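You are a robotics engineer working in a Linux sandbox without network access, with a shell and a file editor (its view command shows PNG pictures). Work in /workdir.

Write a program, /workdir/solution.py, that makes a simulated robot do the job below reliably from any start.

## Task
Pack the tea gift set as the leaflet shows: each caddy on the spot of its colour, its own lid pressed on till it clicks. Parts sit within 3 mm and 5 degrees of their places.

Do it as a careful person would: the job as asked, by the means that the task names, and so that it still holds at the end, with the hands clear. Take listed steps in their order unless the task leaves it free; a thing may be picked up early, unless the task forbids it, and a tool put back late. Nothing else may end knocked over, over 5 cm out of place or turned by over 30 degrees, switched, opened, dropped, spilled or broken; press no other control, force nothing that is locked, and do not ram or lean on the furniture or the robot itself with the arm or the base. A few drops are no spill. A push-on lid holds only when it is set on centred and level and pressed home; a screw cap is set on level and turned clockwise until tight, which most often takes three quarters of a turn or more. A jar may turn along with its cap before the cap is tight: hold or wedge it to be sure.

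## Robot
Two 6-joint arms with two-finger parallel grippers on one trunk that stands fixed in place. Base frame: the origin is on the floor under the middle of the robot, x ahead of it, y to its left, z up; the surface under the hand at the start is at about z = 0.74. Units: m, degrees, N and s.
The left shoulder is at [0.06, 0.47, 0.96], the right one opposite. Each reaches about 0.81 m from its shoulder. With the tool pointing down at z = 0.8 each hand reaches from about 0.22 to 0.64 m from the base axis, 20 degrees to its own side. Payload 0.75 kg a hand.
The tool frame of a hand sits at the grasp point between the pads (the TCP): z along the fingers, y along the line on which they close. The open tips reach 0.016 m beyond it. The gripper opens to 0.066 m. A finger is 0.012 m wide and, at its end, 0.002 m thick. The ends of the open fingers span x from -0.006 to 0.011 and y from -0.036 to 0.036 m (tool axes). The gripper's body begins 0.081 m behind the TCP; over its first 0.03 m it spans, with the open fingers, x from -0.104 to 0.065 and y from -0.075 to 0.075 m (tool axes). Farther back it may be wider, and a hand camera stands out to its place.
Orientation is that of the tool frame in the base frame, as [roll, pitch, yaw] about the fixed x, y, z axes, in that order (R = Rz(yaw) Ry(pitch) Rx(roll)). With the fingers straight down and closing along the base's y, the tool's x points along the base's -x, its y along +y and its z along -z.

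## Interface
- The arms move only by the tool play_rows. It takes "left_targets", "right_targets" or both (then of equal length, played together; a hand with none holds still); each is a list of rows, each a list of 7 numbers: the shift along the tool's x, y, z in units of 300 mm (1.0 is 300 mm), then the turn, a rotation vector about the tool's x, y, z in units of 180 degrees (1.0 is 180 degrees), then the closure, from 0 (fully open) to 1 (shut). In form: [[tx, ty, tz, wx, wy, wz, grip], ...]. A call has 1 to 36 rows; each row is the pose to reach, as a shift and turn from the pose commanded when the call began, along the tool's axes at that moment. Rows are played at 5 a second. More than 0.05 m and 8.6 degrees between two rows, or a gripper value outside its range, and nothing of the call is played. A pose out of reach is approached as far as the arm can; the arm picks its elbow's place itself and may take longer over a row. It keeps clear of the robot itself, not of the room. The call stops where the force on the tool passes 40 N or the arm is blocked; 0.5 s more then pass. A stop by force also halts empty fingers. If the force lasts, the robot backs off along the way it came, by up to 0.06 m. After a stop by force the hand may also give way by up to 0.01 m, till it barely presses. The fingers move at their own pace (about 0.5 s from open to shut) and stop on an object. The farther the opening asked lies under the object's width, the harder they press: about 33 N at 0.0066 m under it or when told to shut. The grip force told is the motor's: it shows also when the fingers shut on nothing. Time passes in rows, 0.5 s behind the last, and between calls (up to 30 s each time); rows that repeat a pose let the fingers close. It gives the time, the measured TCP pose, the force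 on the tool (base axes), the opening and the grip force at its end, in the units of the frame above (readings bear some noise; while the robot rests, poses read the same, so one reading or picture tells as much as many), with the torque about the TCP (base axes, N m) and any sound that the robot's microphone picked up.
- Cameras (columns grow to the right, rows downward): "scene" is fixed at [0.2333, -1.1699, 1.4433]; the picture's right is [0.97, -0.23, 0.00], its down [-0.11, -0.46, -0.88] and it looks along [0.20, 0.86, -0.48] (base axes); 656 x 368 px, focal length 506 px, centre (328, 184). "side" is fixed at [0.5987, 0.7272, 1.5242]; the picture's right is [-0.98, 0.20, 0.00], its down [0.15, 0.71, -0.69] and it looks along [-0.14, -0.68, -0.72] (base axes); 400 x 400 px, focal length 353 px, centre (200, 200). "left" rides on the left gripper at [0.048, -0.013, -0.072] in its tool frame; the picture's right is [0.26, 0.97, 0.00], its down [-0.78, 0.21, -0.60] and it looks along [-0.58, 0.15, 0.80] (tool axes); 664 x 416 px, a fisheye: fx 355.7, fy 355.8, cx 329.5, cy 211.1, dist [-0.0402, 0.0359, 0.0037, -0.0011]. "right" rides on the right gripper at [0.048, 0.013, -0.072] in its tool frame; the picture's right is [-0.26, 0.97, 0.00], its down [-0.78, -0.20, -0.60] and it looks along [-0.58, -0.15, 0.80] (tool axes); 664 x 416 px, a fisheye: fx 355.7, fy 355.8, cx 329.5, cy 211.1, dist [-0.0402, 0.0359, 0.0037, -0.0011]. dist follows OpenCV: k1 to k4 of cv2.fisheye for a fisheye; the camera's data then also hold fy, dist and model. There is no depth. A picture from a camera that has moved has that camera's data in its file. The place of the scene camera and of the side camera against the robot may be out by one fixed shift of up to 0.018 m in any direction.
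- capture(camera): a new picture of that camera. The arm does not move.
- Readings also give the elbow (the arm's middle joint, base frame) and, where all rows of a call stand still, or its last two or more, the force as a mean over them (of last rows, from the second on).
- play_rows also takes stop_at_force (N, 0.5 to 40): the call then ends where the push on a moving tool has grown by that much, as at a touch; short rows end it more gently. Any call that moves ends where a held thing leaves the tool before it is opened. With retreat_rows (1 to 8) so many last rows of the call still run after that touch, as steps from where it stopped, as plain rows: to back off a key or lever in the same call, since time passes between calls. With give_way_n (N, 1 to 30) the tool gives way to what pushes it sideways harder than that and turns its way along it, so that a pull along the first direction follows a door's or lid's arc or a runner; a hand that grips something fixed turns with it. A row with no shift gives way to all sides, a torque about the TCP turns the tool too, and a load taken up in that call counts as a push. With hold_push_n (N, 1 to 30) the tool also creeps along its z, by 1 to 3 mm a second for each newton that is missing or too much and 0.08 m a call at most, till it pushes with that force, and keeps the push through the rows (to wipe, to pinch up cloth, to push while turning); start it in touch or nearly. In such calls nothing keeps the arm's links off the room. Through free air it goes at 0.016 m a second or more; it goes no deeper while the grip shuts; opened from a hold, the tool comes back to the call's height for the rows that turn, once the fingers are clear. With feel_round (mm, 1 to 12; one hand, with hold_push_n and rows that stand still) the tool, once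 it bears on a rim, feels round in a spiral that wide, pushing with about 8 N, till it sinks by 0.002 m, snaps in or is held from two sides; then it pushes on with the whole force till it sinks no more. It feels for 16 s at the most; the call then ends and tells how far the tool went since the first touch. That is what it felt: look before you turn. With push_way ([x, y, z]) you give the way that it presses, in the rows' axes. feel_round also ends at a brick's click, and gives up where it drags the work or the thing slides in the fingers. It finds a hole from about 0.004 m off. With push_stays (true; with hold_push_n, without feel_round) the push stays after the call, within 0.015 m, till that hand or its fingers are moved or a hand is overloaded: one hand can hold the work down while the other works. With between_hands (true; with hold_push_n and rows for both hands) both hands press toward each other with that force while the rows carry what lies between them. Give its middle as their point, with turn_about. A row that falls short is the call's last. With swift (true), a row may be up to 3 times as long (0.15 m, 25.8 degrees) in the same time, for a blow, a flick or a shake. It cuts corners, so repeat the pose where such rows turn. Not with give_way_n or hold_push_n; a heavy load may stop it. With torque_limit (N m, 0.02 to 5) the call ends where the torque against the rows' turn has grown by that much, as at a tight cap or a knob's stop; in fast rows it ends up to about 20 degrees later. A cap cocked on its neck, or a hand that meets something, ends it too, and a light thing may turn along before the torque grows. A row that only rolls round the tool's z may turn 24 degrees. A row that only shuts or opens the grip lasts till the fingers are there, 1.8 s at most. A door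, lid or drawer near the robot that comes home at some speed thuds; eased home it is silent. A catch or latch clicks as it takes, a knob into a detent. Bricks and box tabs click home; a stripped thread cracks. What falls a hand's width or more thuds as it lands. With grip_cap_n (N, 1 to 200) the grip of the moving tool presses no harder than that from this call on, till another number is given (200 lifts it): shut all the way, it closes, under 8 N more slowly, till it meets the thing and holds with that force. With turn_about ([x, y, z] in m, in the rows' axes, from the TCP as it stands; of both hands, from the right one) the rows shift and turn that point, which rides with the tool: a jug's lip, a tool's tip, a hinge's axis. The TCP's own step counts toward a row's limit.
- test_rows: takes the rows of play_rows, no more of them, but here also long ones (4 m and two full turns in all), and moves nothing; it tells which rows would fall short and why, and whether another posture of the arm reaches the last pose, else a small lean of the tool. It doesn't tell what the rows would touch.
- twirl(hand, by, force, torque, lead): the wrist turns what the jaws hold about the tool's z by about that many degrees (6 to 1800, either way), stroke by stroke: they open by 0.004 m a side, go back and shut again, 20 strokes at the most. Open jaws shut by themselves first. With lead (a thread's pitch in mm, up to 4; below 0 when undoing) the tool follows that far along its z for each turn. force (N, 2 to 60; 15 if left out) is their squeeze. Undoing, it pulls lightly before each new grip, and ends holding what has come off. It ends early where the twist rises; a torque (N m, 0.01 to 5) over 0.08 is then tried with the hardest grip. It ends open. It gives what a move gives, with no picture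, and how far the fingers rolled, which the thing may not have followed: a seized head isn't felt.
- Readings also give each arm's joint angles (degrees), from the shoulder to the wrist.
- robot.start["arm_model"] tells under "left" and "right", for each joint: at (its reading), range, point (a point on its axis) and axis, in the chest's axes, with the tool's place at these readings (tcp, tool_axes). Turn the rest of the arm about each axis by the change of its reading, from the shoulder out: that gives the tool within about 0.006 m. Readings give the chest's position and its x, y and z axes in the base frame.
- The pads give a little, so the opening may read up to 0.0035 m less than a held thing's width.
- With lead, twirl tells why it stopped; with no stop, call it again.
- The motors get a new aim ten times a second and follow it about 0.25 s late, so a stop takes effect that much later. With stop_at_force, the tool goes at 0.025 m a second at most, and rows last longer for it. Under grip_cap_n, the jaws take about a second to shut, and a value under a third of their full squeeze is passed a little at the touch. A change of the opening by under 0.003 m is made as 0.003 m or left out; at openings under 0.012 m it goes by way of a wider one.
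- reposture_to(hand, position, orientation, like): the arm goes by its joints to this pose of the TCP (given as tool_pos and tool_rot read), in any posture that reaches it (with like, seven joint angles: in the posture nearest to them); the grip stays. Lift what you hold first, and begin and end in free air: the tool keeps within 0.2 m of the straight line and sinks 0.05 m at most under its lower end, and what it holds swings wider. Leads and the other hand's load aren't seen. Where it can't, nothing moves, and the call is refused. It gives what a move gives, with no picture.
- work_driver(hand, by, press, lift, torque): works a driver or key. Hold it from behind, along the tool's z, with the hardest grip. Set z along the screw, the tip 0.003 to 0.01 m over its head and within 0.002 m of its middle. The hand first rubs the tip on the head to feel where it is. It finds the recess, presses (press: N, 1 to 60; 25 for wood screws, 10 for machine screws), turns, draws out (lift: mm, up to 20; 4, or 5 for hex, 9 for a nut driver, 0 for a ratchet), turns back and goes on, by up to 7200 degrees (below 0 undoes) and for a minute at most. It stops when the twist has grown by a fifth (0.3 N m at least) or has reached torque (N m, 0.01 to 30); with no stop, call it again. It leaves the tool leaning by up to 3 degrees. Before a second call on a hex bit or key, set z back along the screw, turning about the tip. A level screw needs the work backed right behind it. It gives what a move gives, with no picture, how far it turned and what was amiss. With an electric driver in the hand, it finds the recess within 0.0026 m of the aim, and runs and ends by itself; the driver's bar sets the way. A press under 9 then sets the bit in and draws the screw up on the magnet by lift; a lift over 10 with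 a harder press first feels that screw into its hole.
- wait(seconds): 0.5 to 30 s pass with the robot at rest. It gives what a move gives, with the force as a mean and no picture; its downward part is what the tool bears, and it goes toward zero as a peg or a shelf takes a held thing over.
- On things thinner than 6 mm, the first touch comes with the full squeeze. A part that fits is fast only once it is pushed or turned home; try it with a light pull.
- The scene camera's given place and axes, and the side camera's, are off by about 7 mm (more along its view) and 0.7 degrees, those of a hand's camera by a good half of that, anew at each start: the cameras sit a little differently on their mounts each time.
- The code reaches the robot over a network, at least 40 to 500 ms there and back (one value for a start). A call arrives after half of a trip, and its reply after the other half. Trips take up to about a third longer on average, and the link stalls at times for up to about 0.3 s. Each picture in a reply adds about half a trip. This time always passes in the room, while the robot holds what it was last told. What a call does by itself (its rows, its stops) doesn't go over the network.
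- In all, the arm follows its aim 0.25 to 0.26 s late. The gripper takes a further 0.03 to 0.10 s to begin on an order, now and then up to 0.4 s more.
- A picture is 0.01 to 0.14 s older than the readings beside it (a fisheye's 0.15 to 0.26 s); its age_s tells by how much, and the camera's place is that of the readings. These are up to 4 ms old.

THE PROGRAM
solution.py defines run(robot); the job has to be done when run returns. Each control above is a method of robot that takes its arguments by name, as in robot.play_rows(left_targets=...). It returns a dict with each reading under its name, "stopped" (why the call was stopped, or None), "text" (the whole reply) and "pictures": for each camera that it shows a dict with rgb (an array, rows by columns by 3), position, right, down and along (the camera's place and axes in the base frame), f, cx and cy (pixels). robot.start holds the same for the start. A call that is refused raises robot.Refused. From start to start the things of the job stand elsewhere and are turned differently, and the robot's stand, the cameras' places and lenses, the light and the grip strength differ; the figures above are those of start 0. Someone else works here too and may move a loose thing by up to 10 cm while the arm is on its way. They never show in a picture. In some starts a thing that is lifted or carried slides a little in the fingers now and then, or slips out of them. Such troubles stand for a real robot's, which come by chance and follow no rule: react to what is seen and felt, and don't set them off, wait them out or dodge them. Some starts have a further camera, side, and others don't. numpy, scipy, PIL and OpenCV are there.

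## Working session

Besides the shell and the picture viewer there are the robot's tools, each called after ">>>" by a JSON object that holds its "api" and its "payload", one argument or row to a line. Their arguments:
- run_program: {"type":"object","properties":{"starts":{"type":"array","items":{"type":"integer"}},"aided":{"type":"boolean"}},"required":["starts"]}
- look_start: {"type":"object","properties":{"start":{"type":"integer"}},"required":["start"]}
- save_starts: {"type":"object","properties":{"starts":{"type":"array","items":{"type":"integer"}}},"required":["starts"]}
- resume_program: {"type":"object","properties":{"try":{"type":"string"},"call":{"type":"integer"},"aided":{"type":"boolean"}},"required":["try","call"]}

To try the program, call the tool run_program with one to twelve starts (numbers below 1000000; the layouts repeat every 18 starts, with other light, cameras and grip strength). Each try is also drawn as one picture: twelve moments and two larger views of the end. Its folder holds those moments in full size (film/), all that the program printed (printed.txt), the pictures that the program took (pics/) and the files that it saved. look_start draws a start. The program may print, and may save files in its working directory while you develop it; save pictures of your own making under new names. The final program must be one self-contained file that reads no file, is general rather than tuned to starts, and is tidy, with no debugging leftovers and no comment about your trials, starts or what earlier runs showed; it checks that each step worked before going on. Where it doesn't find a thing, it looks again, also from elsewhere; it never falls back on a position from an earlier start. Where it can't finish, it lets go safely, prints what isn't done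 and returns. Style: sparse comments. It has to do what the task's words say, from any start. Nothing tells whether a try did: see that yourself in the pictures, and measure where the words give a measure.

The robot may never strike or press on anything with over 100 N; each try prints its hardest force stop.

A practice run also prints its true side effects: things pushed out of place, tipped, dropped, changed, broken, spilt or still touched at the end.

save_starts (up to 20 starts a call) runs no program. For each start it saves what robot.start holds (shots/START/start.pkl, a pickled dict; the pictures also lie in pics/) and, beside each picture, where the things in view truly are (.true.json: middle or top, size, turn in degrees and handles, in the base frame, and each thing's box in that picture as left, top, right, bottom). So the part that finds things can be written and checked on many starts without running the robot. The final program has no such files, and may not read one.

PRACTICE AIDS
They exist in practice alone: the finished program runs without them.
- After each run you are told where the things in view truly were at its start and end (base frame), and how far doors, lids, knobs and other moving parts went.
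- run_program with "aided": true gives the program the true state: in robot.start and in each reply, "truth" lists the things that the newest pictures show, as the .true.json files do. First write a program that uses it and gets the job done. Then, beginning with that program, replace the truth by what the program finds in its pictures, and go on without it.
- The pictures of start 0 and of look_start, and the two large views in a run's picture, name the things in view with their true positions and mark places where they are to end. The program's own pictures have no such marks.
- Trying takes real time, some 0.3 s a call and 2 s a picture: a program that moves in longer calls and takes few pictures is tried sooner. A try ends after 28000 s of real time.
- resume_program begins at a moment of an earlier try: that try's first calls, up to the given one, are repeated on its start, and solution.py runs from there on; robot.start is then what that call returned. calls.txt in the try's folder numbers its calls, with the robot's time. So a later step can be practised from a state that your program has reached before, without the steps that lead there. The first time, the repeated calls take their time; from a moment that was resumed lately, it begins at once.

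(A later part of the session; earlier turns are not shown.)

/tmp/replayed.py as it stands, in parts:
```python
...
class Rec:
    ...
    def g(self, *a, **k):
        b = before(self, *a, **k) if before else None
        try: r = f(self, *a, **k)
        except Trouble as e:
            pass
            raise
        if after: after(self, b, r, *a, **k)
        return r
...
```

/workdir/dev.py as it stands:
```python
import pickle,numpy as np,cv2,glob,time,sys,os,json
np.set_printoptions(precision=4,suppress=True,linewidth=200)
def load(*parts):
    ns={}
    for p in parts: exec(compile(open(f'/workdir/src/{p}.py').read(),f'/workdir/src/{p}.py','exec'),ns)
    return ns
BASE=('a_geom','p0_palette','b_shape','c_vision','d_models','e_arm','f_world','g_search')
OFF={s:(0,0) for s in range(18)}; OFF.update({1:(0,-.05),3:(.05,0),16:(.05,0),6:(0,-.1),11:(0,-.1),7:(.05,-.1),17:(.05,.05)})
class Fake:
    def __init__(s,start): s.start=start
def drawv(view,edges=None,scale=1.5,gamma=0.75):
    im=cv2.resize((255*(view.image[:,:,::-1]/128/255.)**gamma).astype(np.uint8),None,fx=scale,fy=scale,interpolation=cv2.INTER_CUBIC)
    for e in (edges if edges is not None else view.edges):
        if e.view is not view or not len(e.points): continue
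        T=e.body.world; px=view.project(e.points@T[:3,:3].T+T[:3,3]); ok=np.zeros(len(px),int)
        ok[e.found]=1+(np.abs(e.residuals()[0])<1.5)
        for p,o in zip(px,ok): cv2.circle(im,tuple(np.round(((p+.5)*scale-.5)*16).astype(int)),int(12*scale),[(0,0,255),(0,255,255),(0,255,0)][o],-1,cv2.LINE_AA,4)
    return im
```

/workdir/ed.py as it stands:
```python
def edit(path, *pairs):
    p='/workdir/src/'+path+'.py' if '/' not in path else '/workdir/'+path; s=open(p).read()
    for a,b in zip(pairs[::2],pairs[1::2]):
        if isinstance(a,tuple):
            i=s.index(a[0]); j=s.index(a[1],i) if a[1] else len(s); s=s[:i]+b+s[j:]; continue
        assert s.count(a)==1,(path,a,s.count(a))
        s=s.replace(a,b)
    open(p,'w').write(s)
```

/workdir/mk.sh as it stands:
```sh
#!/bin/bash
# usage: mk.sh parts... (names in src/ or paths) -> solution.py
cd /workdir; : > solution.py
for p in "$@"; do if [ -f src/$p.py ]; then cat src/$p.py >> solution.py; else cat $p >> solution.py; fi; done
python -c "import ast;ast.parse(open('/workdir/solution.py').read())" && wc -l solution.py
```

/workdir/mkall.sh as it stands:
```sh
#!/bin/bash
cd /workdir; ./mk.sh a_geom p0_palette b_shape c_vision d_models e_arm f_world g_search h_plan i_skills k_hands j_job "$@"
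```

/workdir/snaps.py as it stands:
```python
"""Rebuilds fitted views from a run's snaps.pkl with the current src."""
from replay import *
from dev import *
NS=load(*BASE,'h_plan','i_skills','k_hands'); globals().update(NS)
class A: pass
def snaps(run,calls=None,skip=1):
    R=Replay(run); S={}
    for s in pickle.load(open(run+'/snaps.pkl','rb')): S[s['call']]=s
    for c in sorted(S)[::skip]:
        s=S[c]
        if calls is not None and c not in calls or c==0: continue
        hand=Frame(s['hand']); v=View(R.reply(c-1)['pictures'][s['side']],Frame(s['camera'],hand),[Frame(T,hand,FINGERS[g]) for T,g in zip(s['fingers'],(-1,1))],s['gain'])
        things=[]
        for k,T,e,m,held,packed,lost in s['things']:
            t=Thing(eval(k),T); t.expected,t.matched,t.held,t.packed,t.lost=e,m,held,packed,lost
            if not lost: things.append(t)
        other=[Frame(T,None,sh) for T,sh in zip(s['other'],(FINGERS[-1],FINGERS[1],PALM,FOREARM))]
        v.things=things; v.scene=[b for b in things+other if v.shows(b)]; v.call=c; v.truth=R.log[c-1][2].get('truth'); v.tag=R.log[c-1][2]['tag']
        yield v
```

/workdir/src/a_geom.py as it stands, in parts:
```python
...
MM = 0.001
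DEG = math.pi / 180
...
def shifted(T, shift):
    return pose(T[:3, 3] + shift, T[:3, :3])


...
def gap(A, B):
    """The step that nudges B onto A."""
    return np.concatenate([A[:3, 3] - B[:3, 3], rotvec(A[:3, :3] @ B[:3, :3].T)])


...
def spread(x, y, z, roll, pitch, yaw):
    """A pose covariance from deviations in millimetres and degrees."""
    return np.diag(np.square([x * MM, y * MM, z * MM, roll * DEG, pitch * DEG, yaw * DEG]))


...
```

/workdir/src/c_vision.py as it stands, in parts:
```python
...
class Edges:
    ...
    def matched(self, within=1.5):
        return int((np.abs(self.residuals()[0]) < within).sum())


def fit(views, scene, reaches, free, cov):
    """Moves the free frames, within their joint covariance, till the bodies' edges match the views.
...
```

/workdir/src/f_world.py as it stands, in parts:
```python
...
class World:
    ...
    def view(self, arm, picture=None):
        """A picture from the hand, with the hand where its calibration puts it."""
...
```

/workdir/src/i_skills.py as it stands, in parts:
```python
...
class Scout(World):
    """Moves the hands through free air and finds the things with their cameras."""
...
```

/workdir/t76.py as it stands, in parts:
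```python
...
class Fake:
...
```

```bash
cd /workdir && export OMP_NUM_THREADS=1 && cat > t98.py <<'EOF'
from snaps import *
import time
S=pickle.load(open('starts.pkl','rb'))
for st,k in ((59,1),(2007,1),(3312,1),(72,0),(5054,0),(5057,1)):
    w=Scout(Fake(S[st])); a=w.arms[k]; view=w.first_views[a]
    for reach,grid in ((40,(0,-6,6)),(24,(0,-6,6)),(16,(0,-6,6)),(16,(-7.5,-2.5,2.5,7.5))):
        F=[];t=time.time()
        for shift in itertools.product(np.array(grid)*MM,repeat=3):
            view.frame.T=shifted(a.mount,shift)
            edges,_=fit([view],[],dict.fromkeys(view.fingers,reach),[view.frame],spread(4,4,4,.35,.35,.35))
            F.append((sum(e.matched(1) for e in edges),view.frame.T))
        m,T=max(F,key=lambda f:f[0]); g=gap(T,a.mount)
        print(st,reach,len(F),sorted([f[0] for f in F])[::-1][:12],(g[:3]/MM).round(1),(g[3:]/DEG).round(2),round(time.time()-t,1))
EOF
python t98.py | head -40; grep -E "DROP laid|DROP opt|TRAY|SET ASIDE|TROUBLE|STOP|PICK cup .*tilt (8|9)|FINISH" runs/037_start32{21,23,27,31,33}/dev.txt | cut -c10-190 | head -70
```

```text
59 40 27 [85, 83, 74, 74, 70, 70, 70, 69, 69, 69, 69, 69] [-4.8  0.9 -1. ] [-0.21 -0.24  0.43] 2.4
59 24 27 [91, 91, 89, 83, 83, 73, 70, 70, 69, 69, 62, 61] [-4.9  0.9 -1.1] [-0.21 -0.23  0.41] 1.1
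59 16 27 [91, 91, 91, 83, 65, 60, 57, 53, 47, 45, 44, 38] [-4.9  0.9 -1. ] [-0.2  -0.23  0.42] 0.8
59 16 64 [91, 91, 91, 91, 91, 79, 75, 74, 73, 73, 73, 72] [-4.9  0.9 -1.1] [-0.2  -0.22  0.42] 2.0
2007 40 27 [93, 92, 79, 75, 75, 75, 75, 74, 72, 69, 67, 61] [-1.1  2.9  6.2] [ 0.12 -0.46  0.2 ] 1.8
2007 24 27 [94, 94, 94, 94, 92, 92, 75, 74, 74, 59, 56, 47] [-1.1  3.   6.3] [ 0.13 -0.47  0.21] 1.4
2007 16 27 [94, 94, 93, 92, 74, 60, 59, 58, 47, 41, 40, 39] [-1.1  3.   6.3] [ 0.13 -0.47  0.21] 0.9
2007 16 64 [94, 94, 93, 93, 92, 74, 74, 68, 68, 68, 67, 66] [-1.1  2.9  6.3] [ 0.12 -0.47  0.21] 1.9
3312 40 27 [91, 91, 84, 84, 84, 84, 84, 84, 84, 84, 84, 84] [ 7.6  2.7 -6.2] [-0.05  0.29  0.14] 1.8
3312 24 27 [92, 92, 91, 84, 84, 84, 84, 84, 84, 84, 79, 66] [ 7.7  2.7 -6.2] [-0.05  0.26  0.14] 1.3
3312 16 27 [92, 92, 84, 84, 84, 84, 45, 44, 44, 43, 43, 32] [ 7.7  2.7 -6.2] [-0.04  0.26  0.14] 0.7
3312 16 64 [92, 92, 92, 91, 91, 84, 84, 84, 84, 84, 84, 83] [ 7.7  2.6 -6.2] [-0.08  0.27  0.11] 1.9
72 40 27 [86, 86, 86, 86, 85, 85, 85, 85, 85, 85, 85, 85] [ 4.4 -3.5 -5.3] [0.12 0.01 0.11] 1.7
72 24 27 [85, 85, 85, 85, 85, 85, 85, 85, 85, 85, 84, 64] [ 4.4 -3.4 -5.3] [0.13 0.03 0.12] 1.3
72 16 27 [85, 85, 85, 85, 85, 69, 69, 64, 62, 59, 54, 48] [ 4.4 -3.5 -5.3] [0.11 0.04 0.09] 1.1
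72 16 64 [85, 85, 85, 85, 85, 85, 85, 85, 85, 84, 70, 70] [ 4.4 -3.5 -5.3] [0.1  0.04 0.09] 2.6
5054 40 27 [88, 86, 86, 86, 85, 85, 85, 85, 85, 85, 85, 85] [-3.1 -3.5 -1.4] [ 0.23 -0.34 -0.07] 2.1
5054 24 27 [86, 86, 85, 85, 85, 85, 85, 85, 85, 73, 71, 71] [-3.  -3.4 -1.4] [ 0.24 -0.36 -0.05] 1.5
5054 16 27 [87, 86, 85, 85, 85, 75, 73, 72, 68, 60, 45, 44] [-3.1 -3.5 -1.4] [ 0.24 -0.3  -0.08] 1.1
5054 16 64 [87, 86, 86, 85, 85, 85, 85, 85, 85, 85, 73, 73] [-3.1 -3.4 -1.4] [ 0.25 -0.34 -0.06] 2.6
5057 40 27 [87, 86, 86, 86, 86, 86, 82, 81, 81, 80, 78, 77] [ 1.9  1.8 -5.8] [ 0.08 -0.05  0.12] 2.4
5057 24 27 [86, 86, 86, 82, 82, 81, 81, 77, 77, 76, 64, 63] [ 1.9  1.8 -5.9] [ 0.04 -0.03  0.09] 1.7
5057 16 27 [86, 86, 82, 80, 64, 62, 61, 60, 50, 46, 46, 45] [ 1.9  1.8 -5.9] [ 0.04 -0.03  0.09] 1.2
5057 16 64 [86, 86, 86, 86, 86, 82, 82, 81, 81, 62, 62, 62] [ 1.9  1.8 -5.9] [ 0.06 -0.02  0.1 ] 2.5
start3221/dev.txt:[207 437s] DROP laid in 180
start3221/dev.txt:[207 437s] TROUBLE dev drop
start3221/dev.txt:[221 486s] DROP options ends 0 side 0 at [-33. -28.  32.] yaw 179
start3221/dev.txt:[221 486s] DROP options ends 0 side 0 at [-33. -28.  32.] yaw 179
start3221/dev.txt:[221 486s] TROUBLE there is no way to pack the cup
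start3221/dev.txt:[233 530s] DROP options ends 0 side 0 at [-33. -28.  32.] yaw 180
start3221/dev.txt:[233 530s] DROP options ends 0 side 0 at [-33. -28.  32.] yaw 180
start3221/dev.txt:[233 530s] TROUBLE there is no way to pack the cup
start3221/dev.txt:[245 575s] DROP options ends 0 side 0 at [-33. -28.  32.] yaw 180
start3221/dev.txt:[245 575s] DROP options ends 0 side 0 at [-33. -28.  32.] yaw 180
start3221/dev.txt:[261 613s] DROP laid in 120
start3221/dev.txt:[261 613s] TROUBLE dev drop
start3221/dev.txt:[326 788s] DROP options ends 0 side 0 at [-27.  30.  33.] yaw 111
start3221/dev.txt:[326 788s] DROP options ends 0 side 4 at [-27.  30.  33.] yaw 111
start3221/dev.txt:[344 833s] DROP options ends 0 side 0 at [-33. -28.  32.] yaw 180
start3221/dev.txt:[344 833s] DROP options ends 0 side 0 at [-33. -28.  32.] yaw 180
start3221/dev.txt:[366 868s] DROP options ends 0 side 0 at [-33. -28.  32.] yaw 180
start3221/dev.txt:[366 868s] DROP options ends 0 side 0 at [-33. -28.  32.] yaw 180
start3221/dev.txt:[380 907s] DROP laid in 120
start3221/dev.txt:[380 907s] TROUBLE dev drop
start3221/dev.txt:[395 960s] DROP options ends 0 side 0 at [ -33. -101.   32.] yaw 118
start3221/dev.txt:[395 960s] DROP options ends 2 side 0 at [ -33. -101.   32.] yaw 118
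start3221/dev.txt:[395 960s] PICK cup right lean 90 x -26 cost 4.2  open 53 tilt 88 relay [ 472. -111.  771.] at [554. -71. 781.] q [40. 57. 47. -2. 59. 15.]
start3221/dev.txt:[411 985s] DROP options ends 0 side 0 at [-33. -28.  32.] yaw 180
start3221/dev.txt:[411 985s] DROP options ends 0 side 0 at [-33. -28.  32.] yaw 180
start3221/dev.txt:[411 985s] PICK cup left lean 41 x -5 cost 2.6  open 65 tilt 87 relay [460. -90. 749.] at [477. -81. 774.] q [ -48.   54.   70.  -55.   20. -120.]
start3221/dev.txt:[430 1033s] DROP options ends 0 side 0 at [-33. -28.  32.] yaw 180
start3221/dev.txt:[430 1033s] DROP options ends 0 side 0 at [-33. -28.  32.] yaw 180
start3221/dev.txt:[449 1073s] DROP options ends 0 side 0 at [-33. -28.  32.] yaw 180
start3221/dev.txt:[449 1073s] DROP options ends 0 side 0 at [-33. -28.  32.] yaw 180
start3221/dev.txt:[449 1073s] PICK cup left lean 41 x -5 cost 2.0  open 65 tilt 87 relay [661. 359. 749.] at [472. 533. 764.] q [ 30.  46.  90. -42.  74. -28.]
start3221/dev.txt:[468 1117s] DROP options ends 0 side 0 at [-33. -28.  32.] yaw 180
start3221/dev.txt:[468 1117s] DROP options ends 0 side 0 at [-33. -28.  32.] yaw 180
start3221/dev.txt:[487 1148s] DROP options ends 0 side 0 at [-33. -28.  32.] yaw 180
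start3221/dev.txt:[487 1148s] DROP options ends 0 side 0 at [-33. -28.  32.] yaw 180
start3221/dev.txt:[487 1148s] TROUBLE there is no way to pack the cup
start3221/dev.txt:[498 1181s] DROP options ends 0 side 0 at [-33. -28.  32.] yaw 180
start3221/dev.txt:[498 1181s] DROP options ends 0 side 0 at [-33. -28.  32.] yaw 180
start3221/dev.txt:[498 1181s] TROUBLE there is no way to pack the cup
start3221/dev.txt:[510 1226s] DROP options ends 0 side 0 at [-33. -28.  32.] yaw 180
start3221/dev.txt:[510 1226s] DROP options ends 0 side 0 at [-33. -28.  32.] yaw 180
start3221/dev.txt:[510 1226s] TROUBLE there is no way to pack the cup
start3221/dev.txt:[522 1275s] DROP options ends 0 side 0 at [-33. -28.  32.] yaw 180
start3221/dev.txt:[522 1275s] DROP options ends 0 side 0 at [-33. -28.  32.] yaw 180
start3221/dev.txt:[522 1275s] TROUBLE there is no way to pack the cup
start3221/dev.txt:[534 1322s] DROP options ends 0 side 0 at [-33. -28.  32.] yaw 180
start3221/dev.txt:[534 1322s] DROP options ends 0 side 0 at [-33. -28.  32.] yaw 180
start3221/dev.txt:[534 1322s] TROUBLE there is no way to pack the cup
start3221/dev.txt:[534 1322s] FINISH MB 634 unfilled ['cup'] failures 10 lag [[[-0.0, -0.4, -0.1, 0.1, -0.2, -0.2], [-0.0, 0.0, 0.1, 0.2, 0.1, -0.1]], [[-0.1, -0.2, -0.0, -0.1, -0.1
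start3223/dev.txt:[187 407s] DROP laid in 140
start3223/dev.txt:[187 407s] TROUBLE dev drop
start3223/dev.txt:[203 465s] DROP options ends 1 side 0 at [-32.  30.  31.] yaw 140
start3223/dev.txt:[203 465s] PICK cup right lean 90 x -26 cost 4.9  open 63 tilt 86 relay [ 641. -282.  771.] at [512. -33. 780.] q [42. 59. 44.  4. 67. -9.]
start3223/dev.txt:[254 569s] DROP laid in 180
start3223/dev.txt:[254 569s] TROUBLE dev drop
start3223/dev.txt:[267 608s] DROP options ends 0 side 0 at [-32.  99.  32.] yaw 180
start3223/dev.txt:[267 608s] DROP options ends 0 side 1 at [-32.  99.  32.] yaw 180
start3223/dev.txt:[267 608s] PICK cup left lean 70 x -24 cost 4.9  open 51 tilt 87 relay [500. 222. 771.] at [512.  36. 781.] q [-48.  62.  37.  11.  72. 130.]
start3223/dev.txt:[271 625s] TROUBLE the cup needs another grip
start3223/dev.txt:[276 646s] DROP options ends 0 side 0 at [-31.  99.  32.] yaw 180
start3223/dev.txt:[276 646s] DROP options ends 0 side 1 at [-31.  99.  32.] yaw 180
start3223/dev.txt:[276 646s] PICK cup left lean 70 x -24 cost 5.0  open 51 tilt 87 relay [500. 222. 771.] at [512.  36. 781.] q [-48.  62.  39.  12.  71. 129.]
start3223/dev.txt:[284 669s] TROUBLE the fingers missed the cup
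start3223/dev.txt:[291 692s] DROP options ends 0 side 0 at [-31.  99.  31.] yaw 180
start3223/dev.txt:[291 692s] DROP options ends 2 side 1 at [-31.  99.  31.] yaw 180
start3223/dev.txt:[291 692s] PICK cup left lean 70 x -24 cost 4.8  open 51 tilt 88 relay [437.  41. 771.] at [513.  36. 780.] q [-47.  55.  53.   8.  57. 128.]
start3223/dev.txt:[297 713s] TROUBLE the cup needs another grip
start3223/dev.txt:[304 738s] DROP options ends 0 side 0 at [-31.  99.  32.] yaw 179
start3223/dev.txt:[304 738s] DROP options ends 0 side 1 at [-31.  99.  32.] yaw 179
start3223/dev.txt:[304 738s] PICK cup left lean 70 x -24 cost 5.2  open 51 tilt 86 relay [437.  41. 771.] at [512.  36. 781.] q [-44.  52.  59.   1.  51. 132.]
```

```bash
cd /workdir && export OMP_NUM_THREADS=1 && python - <<'EOF'
from ed import edit
edit('f_world','''        for shift in [(0, 0, 0), *itertools.product((-4 * MM, 4 * MM), repeat=3)]:
            view.frame.T = shifted(view.arm.mount, shift)
            edges, _ = fit([view], [], dict.fromkeys(view.fingers, 40),''','''        for shift in itertools.product(np.linspace(-7.5, 7.5, 4) * MM, repeat=3):
            view.frame.T = shifted(view.arm.mount, shift)
            edges, _ = fit([view], [], dict.fromkeys(view.fingers, 20),''')
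EOF
grep -n "fit_camera" src/*.py exp/*.py; ./mkall.sh exp/log.py; cp camfit.npy camfit_old.npy; (python t96.py > t96.out 2>&1 &) ; for s in 23 27 31 33; do echo == $s; grep -E "DROP laid|DROP opt|TRAY|SET ASIDE|TROUBLE|STOP|PICK cup .*tilt (8|9)|FINISH" runs/037_start32$s/dev.txt | grep -v "dev drop" | cut -c1-150 | awk '{k=$0; sub(/^\[[^]]*\] /,"",k); if(k!=p) print; p=k}' | tail -n +$([ $s = 23 ] && echo 16 || echo 1) | head -32; done
```

```text
src/f_world.py:116:    def fit_camera(self, view):
src/i_skills.py:143:        self.fit_camera(self.first_views[arm])
exp/e6.py:26:    for arm in w.arms: w.fit_camera(w.view(arm,robot.start['pictures'][arm.side]))
2632 solution.py
== 23
[297 713s] TROUBLE the cup needs another grip
[304 738s] DROP options ends 0 side 0 at [-31.  99.  32.] yaw 179
[304 738s] DROP options ends 0 side 1 at [-31.  99.  32.] yaw 179
[304 738s] PICK cup left lean 70 x -24 cost 5.2  open 51 tilt 86 relay [437.  41. 771.] at [512.  36. 781.] q [-44.  52.  59.   1.  51. 132.]
[323 779s] PICK cup right lean 30 x 10 cost 2.3  open 65 tilt 87 relay [ 493. -333.  749.] at [414.  43. 775.] q [ 73.  60.  63. -69.  63. 110.]
[341 826s] PICK cup right lean 41 x -5 cost 2.4  open 65 tilt 87 relay [ 617. -282.  749.] at [ 617. -285.  773.] q [ 29.  42.  98. -90.  30. -80.]
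[396 931s] PICK cup left lean 30 x 10 cost 2.7  open 65 tilt 88 relay [414.  41. 749.] at [399. 445. 763.] q [ 25.  44. 104. -50.  79. 141.]
[447 1029s] FINISH MB 616 unfilled [] failures 5 lag [[[-0.0, -0.2, 0.0, -0.0, -0.1, -0.0], [-0.0, -0.0, 0.1, 0.1, -0.0, 0.0]], [[0.1, 0.0, -0.0, -0.3
== 27
[188 444s] DROP laid in 160
[201 485s] DROP options ends 1 side 0 at [-37.  31.  33.] yaw 164
[201 485s] PICK cup right lean 90 x -26 cost 4.8  open 63 tilt 80 relay [ 430. -138.  771.] at [512.   8. 782.] q [ 39.  57.  53.  35.  51. -49.]
[217 520s] PICK cup right lean 41 x -5 cost 2.3  open 65 tilt 87 relay [419.  82. 749.] at [ 419. -116.  775.] q [ 66.  56.  70. -51.  79. -17.]
[276 653s] DROP laid in 160
[292 713s] DROP options ends 0 side 0 at [-36. -35.  31.] yaw 160
[292 713s] DROP options ends 3 side 1 at [-36. -35.  31.] yaw 160
[292 713s] PICK cup right lean 70 x -24 cost 5.2  open 51 tilt 87 relay [ 430. -138.  771.] at [513. -57. 780.] q [  49.   60.   42.  -17.   73. -105.
[299 732s] TROUBLE the fingers missed the cup
[307 763s] DROP options ends 0 side 0 at [-36. -34.  32.] yaw 160
[307 763s] DROP options ends 3 side 1 at [-36. -34.  32.] yaw 160
[307 763s] PICK cup right lean 70 x -24 cost 5.0  open 51 tilt 88 relay [ 629. -289.  771.] at [513. -56. 781.] q [  49.   56.   50.  -17.   66. -103.
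[316 784s] STOP play_rows stopped in row 3 (right hand): the held thing left the tool; the commanded pose is now the measured one
[316 784s] TROUBLE the lift was stopped
[332 838s] DROP options ends 0 side 0 at [-35. -33.  31.] yaw 160
[332 838s] DROP options ends 4 side 1 at [-35. -33.  31.] yaw 160
[332 838s] PICK cup right lean 70 x -24 cost 4.9  open 51 tilt 87 relay [ 430. -138.  771.] at [514. -54. 780.] q [  48.   52.   59.  -15.   55. -102.
[364 922s] DROP laid in 160
[377 969s] DROP options ends 0 side 0 at [-36.  99.  31.] yaw 162
[377 969s] DROP options ends 0 side 1 at [-36.  99.  31.] yaw 162
[377 969s] PICK cup left lean 70 x -24 cost 5.0  open 51 tilt 87 relay [508. 311. 771.] at [513.  78. 780.] q [-43.  49.  63.   9.  57. 151.]
[385 998s] TROUBLE the fingers missed the cup
[392 1022s] DROP options ends 0 side 0 at [-36.  98.  32.] yaw 162
[392 1022s] DROP options ends 3 side 1 at [-36.  98.  32.] yaw 162
[392 1022s] PICK cup left lean 70 x -24 cost 5.3  open 51 tilt 87 relay [508. 311. 771.] at [513.  77. 781.] q [-44.  50.  62.  12.  59. 149.]
[401 1050s] STOP play_rows stopped in row 3 (left hand): the held thing left the tool; the commanded pose is now the measured one
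[401 1050s] TROUBLE the lift was stopped
[416 1094s] PICK cup right lean 41 x -5 cost 2.1  open 65 tilt 87 relay [ 618. -269.  749.] at [ 422. -114.  773.] q [ 64.  60.  58. -42.  87. -38.]
[451 1168s] DROP options ends 0 side 1 at [-36.  98.  32.] yaw 161
[451 1168s] PICK cup left lean 70 x -24 cost 6.6  open 61 tilt 87 relay [431. 102. 771.] at [513.  77. 781.] q [-42.  49.  64.   8.  56. 152.]
[460 1197s] STOP play_rows stopped in row 3 (left hand): the held thing left the tool; the commanded pose is now the measured one
[460 1197s] TROUBLE the lift was stopped
== 31
[225 497s] DROP laid in 80
[238 534s] DROP options ends 0 side 0 at [-34. 101.  32.] yaw 79
[238 534s] DROP options ends 4 side 1 at [-34. 101.  32.] yaw 79
[238 534s] PICK cup left lean 70 x -24 cost 4.8  open 51 tilt 88 relay [536. 184. 771.] at [508.  80. 781.] q [ -35.   56.   49.  -16.   71. -109.]
[245 554s] STOP play_rows stopped in row 3 (left hand): the held thing left the tool; the commanded pose is now the measured one
[245 554s] TROUBLE the fingers missed the cup
[254 580s] DROP options ends 2 side 0 at [-34. 101.  34.] yaw 80
[254 580s] PICK cup left lean 90 x -26 cost 5.2  open 63 tilt 87 relay [476. 214. 771.] at [508.  80. 783.] q [-48.  48.  67.  24.  52. -48.]
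[271 616s] PICK cup left lean 53 x -7 cost 2.4  open 65 tilt 88 relay [538. 234. 749.] at [471. 243. 774.] q [-13.  44.  85. -35.  67. -55.]
[305 678s] PICK cup left lean 41 x -5 cost 2.1  open 65 tilt 87 relay [ 413. -116.  749.] at [556. 483. 763.] q [ 20.  55.  72. -43.  77. -47.]
[338 762s] DROP laid in 180
[344 777s] TRAY (122, 275) [-2.4 -2.1  0.  -0.  -0.  -0.7]
[352 815s] DROP options ends 0 side 0 at [-33. -91.  31.] yaw -180
[352 815s] DROP options ends 2 side 2 at [-33. -91.  31.] yaw -180
[352 815s] PICK cup right lean 90 x -26 cost 5.2  open 51 tilt 87 relay [ 425. -136.  771.] at [ 504. -115.  780.] q [  38.   53.   54.    4.   74. -1
[369 853s] PICK cup right lean 41 x -5 cost 2.2  open 65 tilt 89 relay [ 613. -241.  749.] at [ 411. -116.  773.] q [ 66.  57.  67. -50.  82. -27.]
[404 922s] FINISH MB 618 unfilled [] failures 3 lag [[[-0.1, -0.3, -0.0, 0.0, -0.1, -0.0], [0.0, -0.0, 0.1, 0.1, -0.1, -0.0]], [[0.0, -0.1, 0.1, -0.1,
== 33
[174 382s] TROUBLE something has moved
[258 579s] DROP laid in -80
[272 631s] DROP options ends 0 side 0 at [-36. -32.  31.] yaw -80
[272 631s] DROP options ends 3 side 3 at [-36. -32.  31.] yaw -80
[272 631s] PICK cup right lean 90 x -26 cost 5.1  open 51 tilt 87 relay [ 429. -236.  771.] at [ 511. -154.  780.] q [ 36.  46.  67.  -5.  66. 119.]
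[292 674s] PICK cup right lean 35 x -3 cost 1.9  open 65 tilt 85 relay [ 643. -365.  749.] at [ 410. -214.  768.] q [ 58.  49.  84. -44.  81. -38.]
[363 818s] DROP laid in 180
[367 828s] TROUBLE the tray has moved
[379 873s] DROP options ends 0 side 0 at [-36. -93.  32.] yaw 178
[379 873s] DROP options ends 4 side 3 at [-36. -93.  32.] yaw 178
[379 873s] PICK cup right lean 90 x -26 cost 5.2  open 51 tilt 87 relay [ 404. -236.  771.] at [ 480. -224.  781.] q [  28.   37.   85.    6.   61. -1
[396 910s] PICK cup right lean 35 x -3 cost 2.0  open 65 tilt 83 relay [ 593. -390.  749.] at [ 378. -218.  769.] q [ 61.  45.  91. -41.  78. -37.]
[437 988s] FINISH MB 616 unfilled [] failures 4 lag [[[-0.0, -0.4, 0.1, -0.0, -0.0, -0.1], [-0.0, -0.1, 0.1, 0.0, 0.2, 0.0]], [[0.2, -0.3, 0.1, 0.0, -
```

```bash
cd /workdir && cat src/h_plan.py
```

```text
# ---------------------------------------------------------------- grips and ways

TIP = np.array([(-1.2, 0, 16.75), (8.8, 0, 16.75)]) * MM
SPARE = 16 * MM
SHARES = np.linspace(0, 1, 41)[1:]
PALM_SKIN = PALM.skin(0.018)
FINGER_SKINS = {sign: shape.skin(0.006) for sign, shape in FINGERS.items()}


class Grip:
    """The hand's pose in a thing's frame, the thing's width there, and how much the grip is disliked."""

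    def __init__(self, R, point, width, cost, by_tips=True, frame=pose()):
        T = pose(np.multiply(point, MM) - R @ PAD, R)
        if by_tips:
            T[2, 3] += point[2] * MM - apply(T, TIP)[:, 2].min()
        self.T, self.width, self.cost = frame @ T, width * MM, cost
        self.from_above, self.by_edges = tilt_of(self.T) > 120, by_tips and abs(self.T[2, 1]) > 0.99


def grips_for(kind, tumbled=False):
    def dislike(lean):
        return (lean / 50) ** 2 + 0.3 * (lean < 0)

    leans = (0, 10, 20, 28, 35, 41, 47, 53, -15, -30, -45)
    if kind is COVER:
        return [Grip(rot_x(across) @ tool(0, along), (0, 0, 98.5), 12, dislike(along) + (across / 35) ** 2, False)
                for along in (0, 15, 28, 40, 50, -20, -35) for across in (0, 15, -15, 28, -28, 38, -38)]
    if not kind.round:
        offsets = (33, -33, -50, -84, -100, -110, 100) if kind is LONG else (26, -26, -38, -48)
        grips = [Grip(tool(0, lean), (x, 0, z), 3, dislike(lean) + abs(x) / 100 + (z - 19) / 4)
                 for lean in leans for x in offsets for z in (19, 23)[:1 + (lean > 40)]]
        flat = pose(kind.shape.middle, rot_x(90))
        return grips + [Grip(tool(0, lean), (x, 0, 3.5), 31.7, 1 + 3 * dislike(lean) + abs(x) / 200, frame=flat)
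                        for lean in (0, 15, 28, 40, -20) for x in ((40, 95, -40, -95) if kind is LONG else (42, -42))
                        if tumbled]
    width, lid = 2000 * kind.shape.high[0] - (kind is CUP), kind.family == "lid"
    grips = [Grip(tool(0, lean), (0, 0, 3 if lid else 34), width, dislike(lean)) for lean in leans]
    if kind.family == "caddy":
        grips += [Grip(tool(0, lean), (0, 0, 40), width, dislike(lean) + 0.7) for lean in (28, 35, 41, 47)]
    if kind in CLOSED.values():
        grips += [Grip(tool(0, lean), (0, 0, 50.5), width, dislike(lean) + 0.7) for lean in leans[:8]]
    if tumbled:
        grips += [Grip(tool(0, lean), (0, 0, 7 if lid else 25), width, 1, False)
                  for lean in (70, 90, 110, 130, -70, -90, -110, -130)]
        upended = pose(kind.height * UP, rot_x(180))
        grips += [Grip(tool(0, lean), (0, 0, 3 if lid else 18), width, 1.5, frame=upended) for lean in (0, 20, 35, 47)]
        # What has rolled against a wall can only be taken by its ends, and in a compartment only above its axis.
        length = kind.height / MM
        grips += [Grip(tool(0, 90, roll), (-up, 0, length / 2), length, 1.5 + up / 20, False)
                  for roll in (90, -90) for up in (10, 14, 18)[:2 if kind is CUP else 3]]
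        grips += [Grip(tool(0, lean), (-14, 0, 25), width - 4, 3, False) for lean in (70, 90, 110) if not lid]
    return grips


def hand_skin(opening):
    """Points on the hand and on the way that its tips close, and the room that each should keep."""
    points = np.vstack([PALM_SKIN, *(skin + [0, sign * opening / 2, 0] for sign, skin in FINGER_SKINS.items()),
                        *(TIP + [0, sign * (opening / 2 - 5 * MM), 0] for sign in (-1, 1))])
    return points, 1 * MM + 0.045 * (TIP[0, 2] - points[:, 2])


class Obstacles:
    def __init__(self, bodies):
        self.bodies = [(inv(body.world), body.shape) for body in bodies]

    def slack(self, T, points, margins):
        """The least room beyond their margins that points carried at T keep, up to 2 cm."""
        points, least = apply(T, points), 0.02
        low, high = points.min(0), points.max(0)
        for back, shape in self.bodies:
            centre, extent = apply(back, (low + high) / 2), np.abs(back[:3, :3]) @ (high - low) / 2 + 0.03
            if np.all(centre + extent > shape.low) and np.all(centre - extent < shape.high):
                local = apply(back, points)
                near = np.all((local > shape.low - 0.03) & (local < shape.high + 0.03), 1)
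                if near.any():
                    least = min(least, (shape.distance(local[near]) - margins[near]).min())
        return least


def awkwardness(q):
    """Grows near the wrist's singularity, the ends of the joints' ranges and the end of the reach."""
    over = np.maximum([(26 - q[4] / DEG) / 14, (abs(q[5]) / DEG - 125) / 40, (abs(q[3]) / DEG - 100) / 40,
                       (42 - q[2] / DEG) / 14, (q[2] / DEG - 135) / 20, (q[1] / DEG - 58) / 9], 0)
    return np.square(over).sum() + 0.25 * (q[3] / (90 * DEG)) ** 2 + 0.05 * abs(q[5])


def backed(T, distance):
    return T @ pose([0, 0, -distance])


def reachable(arm, T):
    """T, drawn toward the shoulder as far as the reach asks."""
    wrist = arm.wrist(T)
    return shifted(T, -unit(wrist * [1, 1, 0]) * 1.1 * max(0.0, norm(wrist) - SPAN + 0.005))


def opening_for(width, spare=SPARE):
    return min(OPEN, width + spare)


def stance(arm, kind, T, hold, opening, rise, obstacles, grace=0.0):
    """The cost and pose of the best way to have the hand at hold on the kind at T, with room to come and go."""
    options = []
    for yaw in range(0, 360, 15 if kind.round else 180):
        hand = T @ pose(R=rot_z(yaw)) @ hold
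        if hand[2, 2] < -0.3 and norm(arm.wrist(hand)) < SPAN:
            joints = [arm.joints(hand, 0.003 - grace), arm.joints(shifted(hand, rise * UP), 0.002 - grace),
                      arm.joints(reachable(arm, backed(hand, 0.06)))]
            if all(q is not None for q in joints):
                options.append((sum(map(awkwardness, joints)) / 3, hand))
    best, skin = (np.inf, None), hand_skin(opening)
    for cost, hand in sorted(options, key=lambda option: option[0]):
        if cost >= best[0]:
            break
        room = obstacles.slack(hand, *skin)
        for later in (backed(hand, 0.02), backed(hand, 0.045), shifted(hand, 0.025 * UP)):
            room = room if room < -grace else min(room, obstacles.slack(later, *skin))
        ample = 1.5 * MM if kind.family == "lid" else 4 * MM
        cost += np.square(max(0.0, 1 - room / ample))
        if room >= -grace and cost < best[0]:
            best = cost, hand
    return best


def smooth(u):
    u = np.clip(u, 0, 1)
    return u * u * (3 - 2 * u)


def paced(path, step):
    """The joint path cut into rows that start and end gently."""
    path = np.array(path)
    places = np.array([chain(q)[2][:3, 3] for q in path])
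    effort = np.maximum(np.linalg.norm(np.diff(places, axis=0), axis=1) / step,
                        (np.abs(np.diff(path, axis=0)) / [1, 1, 1, 1.3, 1.3, 1.5]).max(1) / (150 * step * DEG))
    total = np.concatenate([[0], np.cumsum(effort + 1e-6)])
    marks = eased(math.ceil(total[-1]) + 1) * total[-1]
    return list(np.column_stack([np.interp(marks, total, column) for column in path.T]))


def plateau(ramp):
    return smooth(SHARES / ramp) * smooth((1 - SHARES) / ramp)


def progress(lifted):
    return smooth((SHARES - 0.15) / 0.7) if lifted else SHARES


def arcs(start, end):
    """Joint paths from start to end, the flattest first."""
    for lift, tuck in ((0, 0), (4, 0), (9, 0), (15, 0), (23, 0), (33, 0), (45, 0), (25, 20), (40, 30), (55, 45)):
        path = start + np.outer(progress(lift), end - start)
        path[:, 1] -= lift * DEG * plateau(0.3)
        path[:, 2] += tuck * DEG * plateau(0.4)
        yield list(np.clip(path, *LIMITS.T))


def level_arcs(arm, start, end):
    """Joint paths on which the wrist keeps one height and the hand tips no more than it has to, the lowest first."""
    first, last = arm.true(start), arm.true(end)
    change = last[:3, :3] @ first[:3, :3].T
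    tipping = swing(change.T @ UP, UP)
    twist = heading((change @ tipping.T)[:, 0])
    polar = np.array([(heading(wrist), norm(wrist[:2]), wrist[2]) for wrist in (arm.wrist(first), arm.wrist(last))])
    lifts = (*np.arange(0, 0.08, 0.01), 0.09, 0.11, 0.14, 0.18)
    for lift, tuck, turn in itertools.product(lifts, (0, 0.05, 0.1), (twist, twist - math.copysign(360, twist))):
        path = []
        for share, raised in zip(progress(lift), plateau(0.3) * (lift > 0)):
            azimuth, radius, height = polar[0] + share * (polar[1] - polar[0])
            height += raised * (polar[:, 2].max() + lift - height)
            radius = min(radius - raised * tuck, math.sqrt(SPAN ** 2 - height ** 2))
            wrist = arm.base[:3, 3] + rot_z(azimuth) @ [radius, 0, height]
            R = rot_z(share * turn) @ rot(share * rotvec(tipping)) @ first[:3, :3]
            path.append(arm.joints(backed(pose(wrist, R), -LINKS[5, 2]), -0.004))
        if all(q is not None for q in path) and np.abs(np.diff(path, axis=0)).max() < 35 * DEG:
            yield path


def paths(arm, T, level):
    """Joint paths to T: plain arcs first, then arcs with a straight rise before and a straight descent after."""
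    here = arm.true(np.clip(arm.q, *LIMITS.T))
    for rises in ((0, 0), (0.04, 0), (0, 0.04), (0.04, 0.04), (0.09, 0.09)):
        out, back = (arm.line(H, reachable(arm, shifted(H, rise * UP)), 0.012) for H, rise in zip((here, T), rises))
        if out and back:
            for arc in level_arcs(arm, out[-1], back[-1]) if level else arcs(out[-1], back[-1]):
                yield [*out, *arc, *back[::-1], arm.joints(T)]


def way_to(arm, T, obstacles):
    """Joint rows that take the hand and its load to T through free air, or None."""
    if arm.joints(T) is None:
        return None
    points, margins = hand_skin(arm.width)
    if arm.held:
        load = apply(arm.held.T, arm.held.shape.skin(0.015))
        points, margins = np.vstack([points, load]), np.concatenate([margins, np.full(len(load), 2 * MM)])
    ends = [(H, obstacles.slack(H, points, margins) - 3 * MM, apply(H, points)[:, 2].min() - 3 * MM)
            for H in (arm.true(arm.q), T)]

    def clear(H, steep):
        need, floor = 0.014, MAT_Z + (0.085 if steep else 0.075)
        for end, room, low in ends:
            away = norm(H[:2, 3] - end[:2, 3])
            swept = np.linalg.norm((apply(H, arm.marks()) - apply(end, arm.marks()))[:, :2], axis=1).max()
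            need = min(need, room + 0.15 * away)
            floor = min(floor, low + max(0.0, 3 * (swept - 0.005) if steep else away - 0.025))
        return apply(H, points)[:, 2].min() >= floor and obstacles.slack(H, points, margins) >= need

    # A load may slide and hang lower than it is thought to, so it rises and comes down steeply where it can.
    for level, steep in ((True, True), (True, False)) * bool(arm.held) + ((False, False),):
        for path in paths(arm, T, level):
            if all(clear(arm.true(q), steep) for q in path[::2] + path[1::2]):
                return paced([arm.q, *path], 0.017 if arm.held else 0.035)
    return None


def viewpoint(arm, target, distance, turn=0, lean=0, roll=0, floor=0.14):
    """A pose from which the hand's camera sees the target, with the hand at least floor above the mat."""
    for extra in range(0, 60, 5):
        R = tool(heading(target - arm.shoulder) + turn, lean + extra, roll)
        T = pose(target - distance * R @ rot_y(-24) @ UP - R @ arm.mount[:3, 3], R)
        T[2, 3] += max(0.0, MAT_Z + floor - apply(T, hand_skin(OPEN)[0])[:, 2].min())
        if arm.joints(T, 0.004) is not None:
            return T
    return None


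# One pick and place; onward lists the grips in which the other hand is to take the thing over.
Hop = collections.namedtuple("Hop", "cost arm grip hand opening target final onward")


def rise_for(kind, packed):
    """How far a thing goes straight up from, or down to, its place."""
    if kind is COVER:
        return 0.072 if packed else 0.03
    return 0.042 if packed and kind.family != "lid" else 0.03


def free_places(world, thing):
    """Level places on the mat with room around them for a round thing."""
    places = apply(world.mat.T, spatial(lattice((-0.15, -0.42), (0.151, 0.421), 0.025)))
    room = np.full(len(places), 0.06)
    for other in world.standing(thing):
        if other.kind not in (TABLE, MAT):
            for height in (0.006, 0.03):
                room = np.minimum(room, other.shape.distance(apply(inv(other.world), places + height * UP)))
    return places[room > 0.036], room[room > 0.036]


def brink(world, places):
    """Grows from 0 to 1 toward the table's near edge, over which a thing that slips out may roll."""
    return np.maximum(1 - (apply(inv(world.mat.T), places)[..., 0] - TABLE.shape.low[0]) / 0.15, 0)


def resting_places(world, thing, arm):
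    """Poses in which the thing can stand for now, those handiest for the arm first."""
    if thing.kind in HOLDERS:
        return [holder.T for holder in world.all("holder")
                if holder.kind is HOLDERS[thing.kind] and not taken(holder.centre[None], world.standing(thing))[0]]
    if thing.kind is COVER:
        return [thing.origin]
    places = free_places(world, thing)[0]
    strain = np.abs(np.linalg.norm(places - arm.shoulder, axis=1) - 0.47)
    return [pose(place) for place in places[np.argsort(strain + 0.2 * brink(world, places))]]


def laid_poses(world, thing, obstacles):
    """Poses in which a held thing, tilted as it is, can be laid down with room around it."""
    load = thing.shape.skin(0.015)
    for aside in np.linspace(0.3, 0.58, 800):
        x, y, yaw = RANDOM.uniform((-0.15, -aside, -90), (0.15, aside, 90))
        R = rot_z(yaw) @ thing.world[:3, :3]
        T = pose(apply(world.mat.T, [x, y, 0]) - [*(R @ thing.shape.middle)[:2], (load @ R[2]).min()], R)
        if obstacles.slack(shifted(T, 8 * MM * UP), load, np.zeros(len(load))) > 7 * MM:
            yield T


def meetings(world, giver, thing, hold, width, grips):
    """Ways for the other hand to take a thing over in free air: its pose, the grip and the hold; the best first."""
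    taker, obstacles = giver.mate, Obstacles(world.standing(thing))
    fingers = [Frame(hold @ pose([0, sign * opening_for(width) / 2, 0]), None, FINGERS[sign]) for sign in (-1, 1)]
    hand, yaws = Obstacles([Frame(hold, None, PALM), *fingers]), range(0, 360, 30 if thing.kind.round else 180)
    holds = [(grip, pose(R=rot_z(yaw)) @ grip.T) for grip in grips for yaw in yaws]
    holds = [(grip, H) for grip, H in holds
             if all(hand.slack(backed(H, back), *hand_skin(opening_for(grip.width))) > 6 * MM for back in (0, 0.04))]
    options, load = [], thing.shape.skin(0.03)
    low, high = (-70, 0, -180, 0.38, -0.08, 0.87), (70, 80, 180, 0.5, 0.08, 0.97)
    for turn, lean, roll, *place in RANDOM.uniform(low, high, (2500, 6)):
        T = pose(place, tool(heading(place - giver.shoulder) + turn, lean, roll)) @ inv(hold)
        given = giver.joints(T @ hold, 0.01)
        for k in RANDOM.permutation(len(holds))[:0 if given is None else 12]:
            grip, H = holds[k]
            taken_at = [taker.joints(backed(T @ H, back), 0.01) for back in (0, 0.07)]
            if all(q is not None for q in taken_at):
                apart = giver.sign * (backed(T @ hold, 0.2) - backed(T @ H, 0.2))[1, 3]
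                cost = sum(map(awkwardness, [given, *taken_at])) + grip.cost + 8 * place[2] - 4 * apart
                options.append((cost, T, grip, H))
    for _, T, grip, H in sorted(options, key=lambda option: option[0]):
        rooms = [obstacles.slack(T @ at, *hand_skin(OPEN)) for at in (hold, H)]
        if min(*rooms, obstacles.slack(T, load, np.zeros(len(load)))) > 0.018:
            yield T, grip, H


class Routes:
    """The ways in which a thing can get to a goal; spare is the room between it and the fingers that come for it."""

    def __init__(self, world, thing, goal, whim=0.0, spare=SPARE):
        self.world, self.thing, self.goal, self.spare = world, thing, goal, spare
        self.obstacles, self.tumbled = Obstacles(world.standing(thing)), tilt_of(thing.T) > 45
        self.keys = list(itertools.product(world.arms, grips_for(thing.kind, self.tumbled)))
        self.dislike = {key: key[1].cost + RANDOM.uniform(0, whim) for key in self.keys}
        self.there = self.rated(goal, self.keys, over_tray(world.tray, goal[:2, 3]))
        self.here = self.rated(thing.T, self.keys, over_tray(world.tray, thing.centre[:2]), spare)

    def rated(self, T, keys, packed=False, spare=SPARE):
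        """The cost and the hand's pose for each arm and grip that works on the thing at T, the best first."""
        kind = self.thing.kind
        rating = {(arm, grip): stance(arm, kind, T, grip.T, opening_for(grip.width, spare), rise_for(kind, packed),
                                      self.obstacles) for arm, grip in keys}
        return dict(sorted(((key, value) for key, value in rating.items() if value[1] is not None),
                           key=lambda item: item[1][0] + self.dislike[item[0]]))

    def hop(self, key, cost, target, onward=()):
        arm, grip = key
        return Hop(cost + self.here[key][0], arm, grip, self.here[key][1], opening_for(grip.width, self.spare),
                   target, target is self.goal, onward)

    def best(self):
        """The first hop of the best way, or None."""
        if not (self.here and self.there):
            return None
        is_round = self.thing.kind.round
        hops = [self.hop(key, cost + self.dislike[key], self.goal) for key, (cost, _) in self.there.items()
                if key in self.here and not (is_round and self.tumbled)]
        if is_round and all(hop.cost >= 1.6 for hop in hops):
            hops += self.relays(bool(hops))
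        return min(hops, key=lambda hop: hop.cost, default=None) or next(self.handovers(), None)

    def relays(self, optional):
        """Hops to places where a better grip can be had."""
        here, there, thing = self.here, self.there, self.thing
        places, room = free_places(self.world, thing)
        strain = sum(np.maximum(np.linalg.norm(places - next(iter(keys))[0].shoulder, axis=1) - 0.58, 0) ** 2
                     for keys in (here, there))
        righting = [key for key in here if key[1].from_above]
        detour, risk = np.linalg.norm(places - thing.centre, axis=1), brink(self.world, places)
        hops, tried = [], []
        for place in places[np.argsort(20 * strain - 10 * room + 0.3 * detour + 0.8 * risk)]:
            if len(tried) >= (5 if optional or hops else 14) or (thing.kind.family == "lid" and not righting):
                break
            if any(norm(place - other) < 0.04 for other in tried):
                continue
            tried.append(place)
            if righting:
                targets, firsts, seconds = [pose(place)], righting[:6], list(there)[:3]
            else:
                targets = lying_poses(thing.kind, self.world, place[None, :2])[::3]
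                firsts, seconds = list(here)[:3], [key for key in self.keys if 115 < tilt_of(key[1].T) < 140]
            for target in targets:
                put, taken_up = self.rated(target, firsts), self.rated(target, seconds)
                later = [cost + self.dislike[key] + there.get(key, [0])[0] for key, (cost, _) in taken_up.items()]
                extra = 1.3 + 1.5 * brink(self.world, place)
                hops += [self.hop(key, cost + 0.5 * self.dislike[key] + min(later) + extra, target)
                         for key, (cost, _) in put.items() if later]
        return hops

    def handovers(self):
        """Hops in which the other hand takes the thing over, to the goal or else to a resting place."""
        ends = (True, False) if self.thing.fallen or self.thing.kind.round else (True,)
        for final, (giver, grip) in itertools.product(ends, list(self.here)[:6]):
            taker = giver.mate
            keys = [key for key in self.keys if key[0] is taker and key[1].from_above]
            for target in [self.goal] if final else resting_places(self.world, self.thing, taker)[:3]:
                onward = [key[1] for key in self.rated(target, keys, final)]
                if next(meetings(self.world, giver, self.thing, grip.T, grip.width, onward), None):
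                    yield self.hop((giver, grip), 0, target, onward)
```

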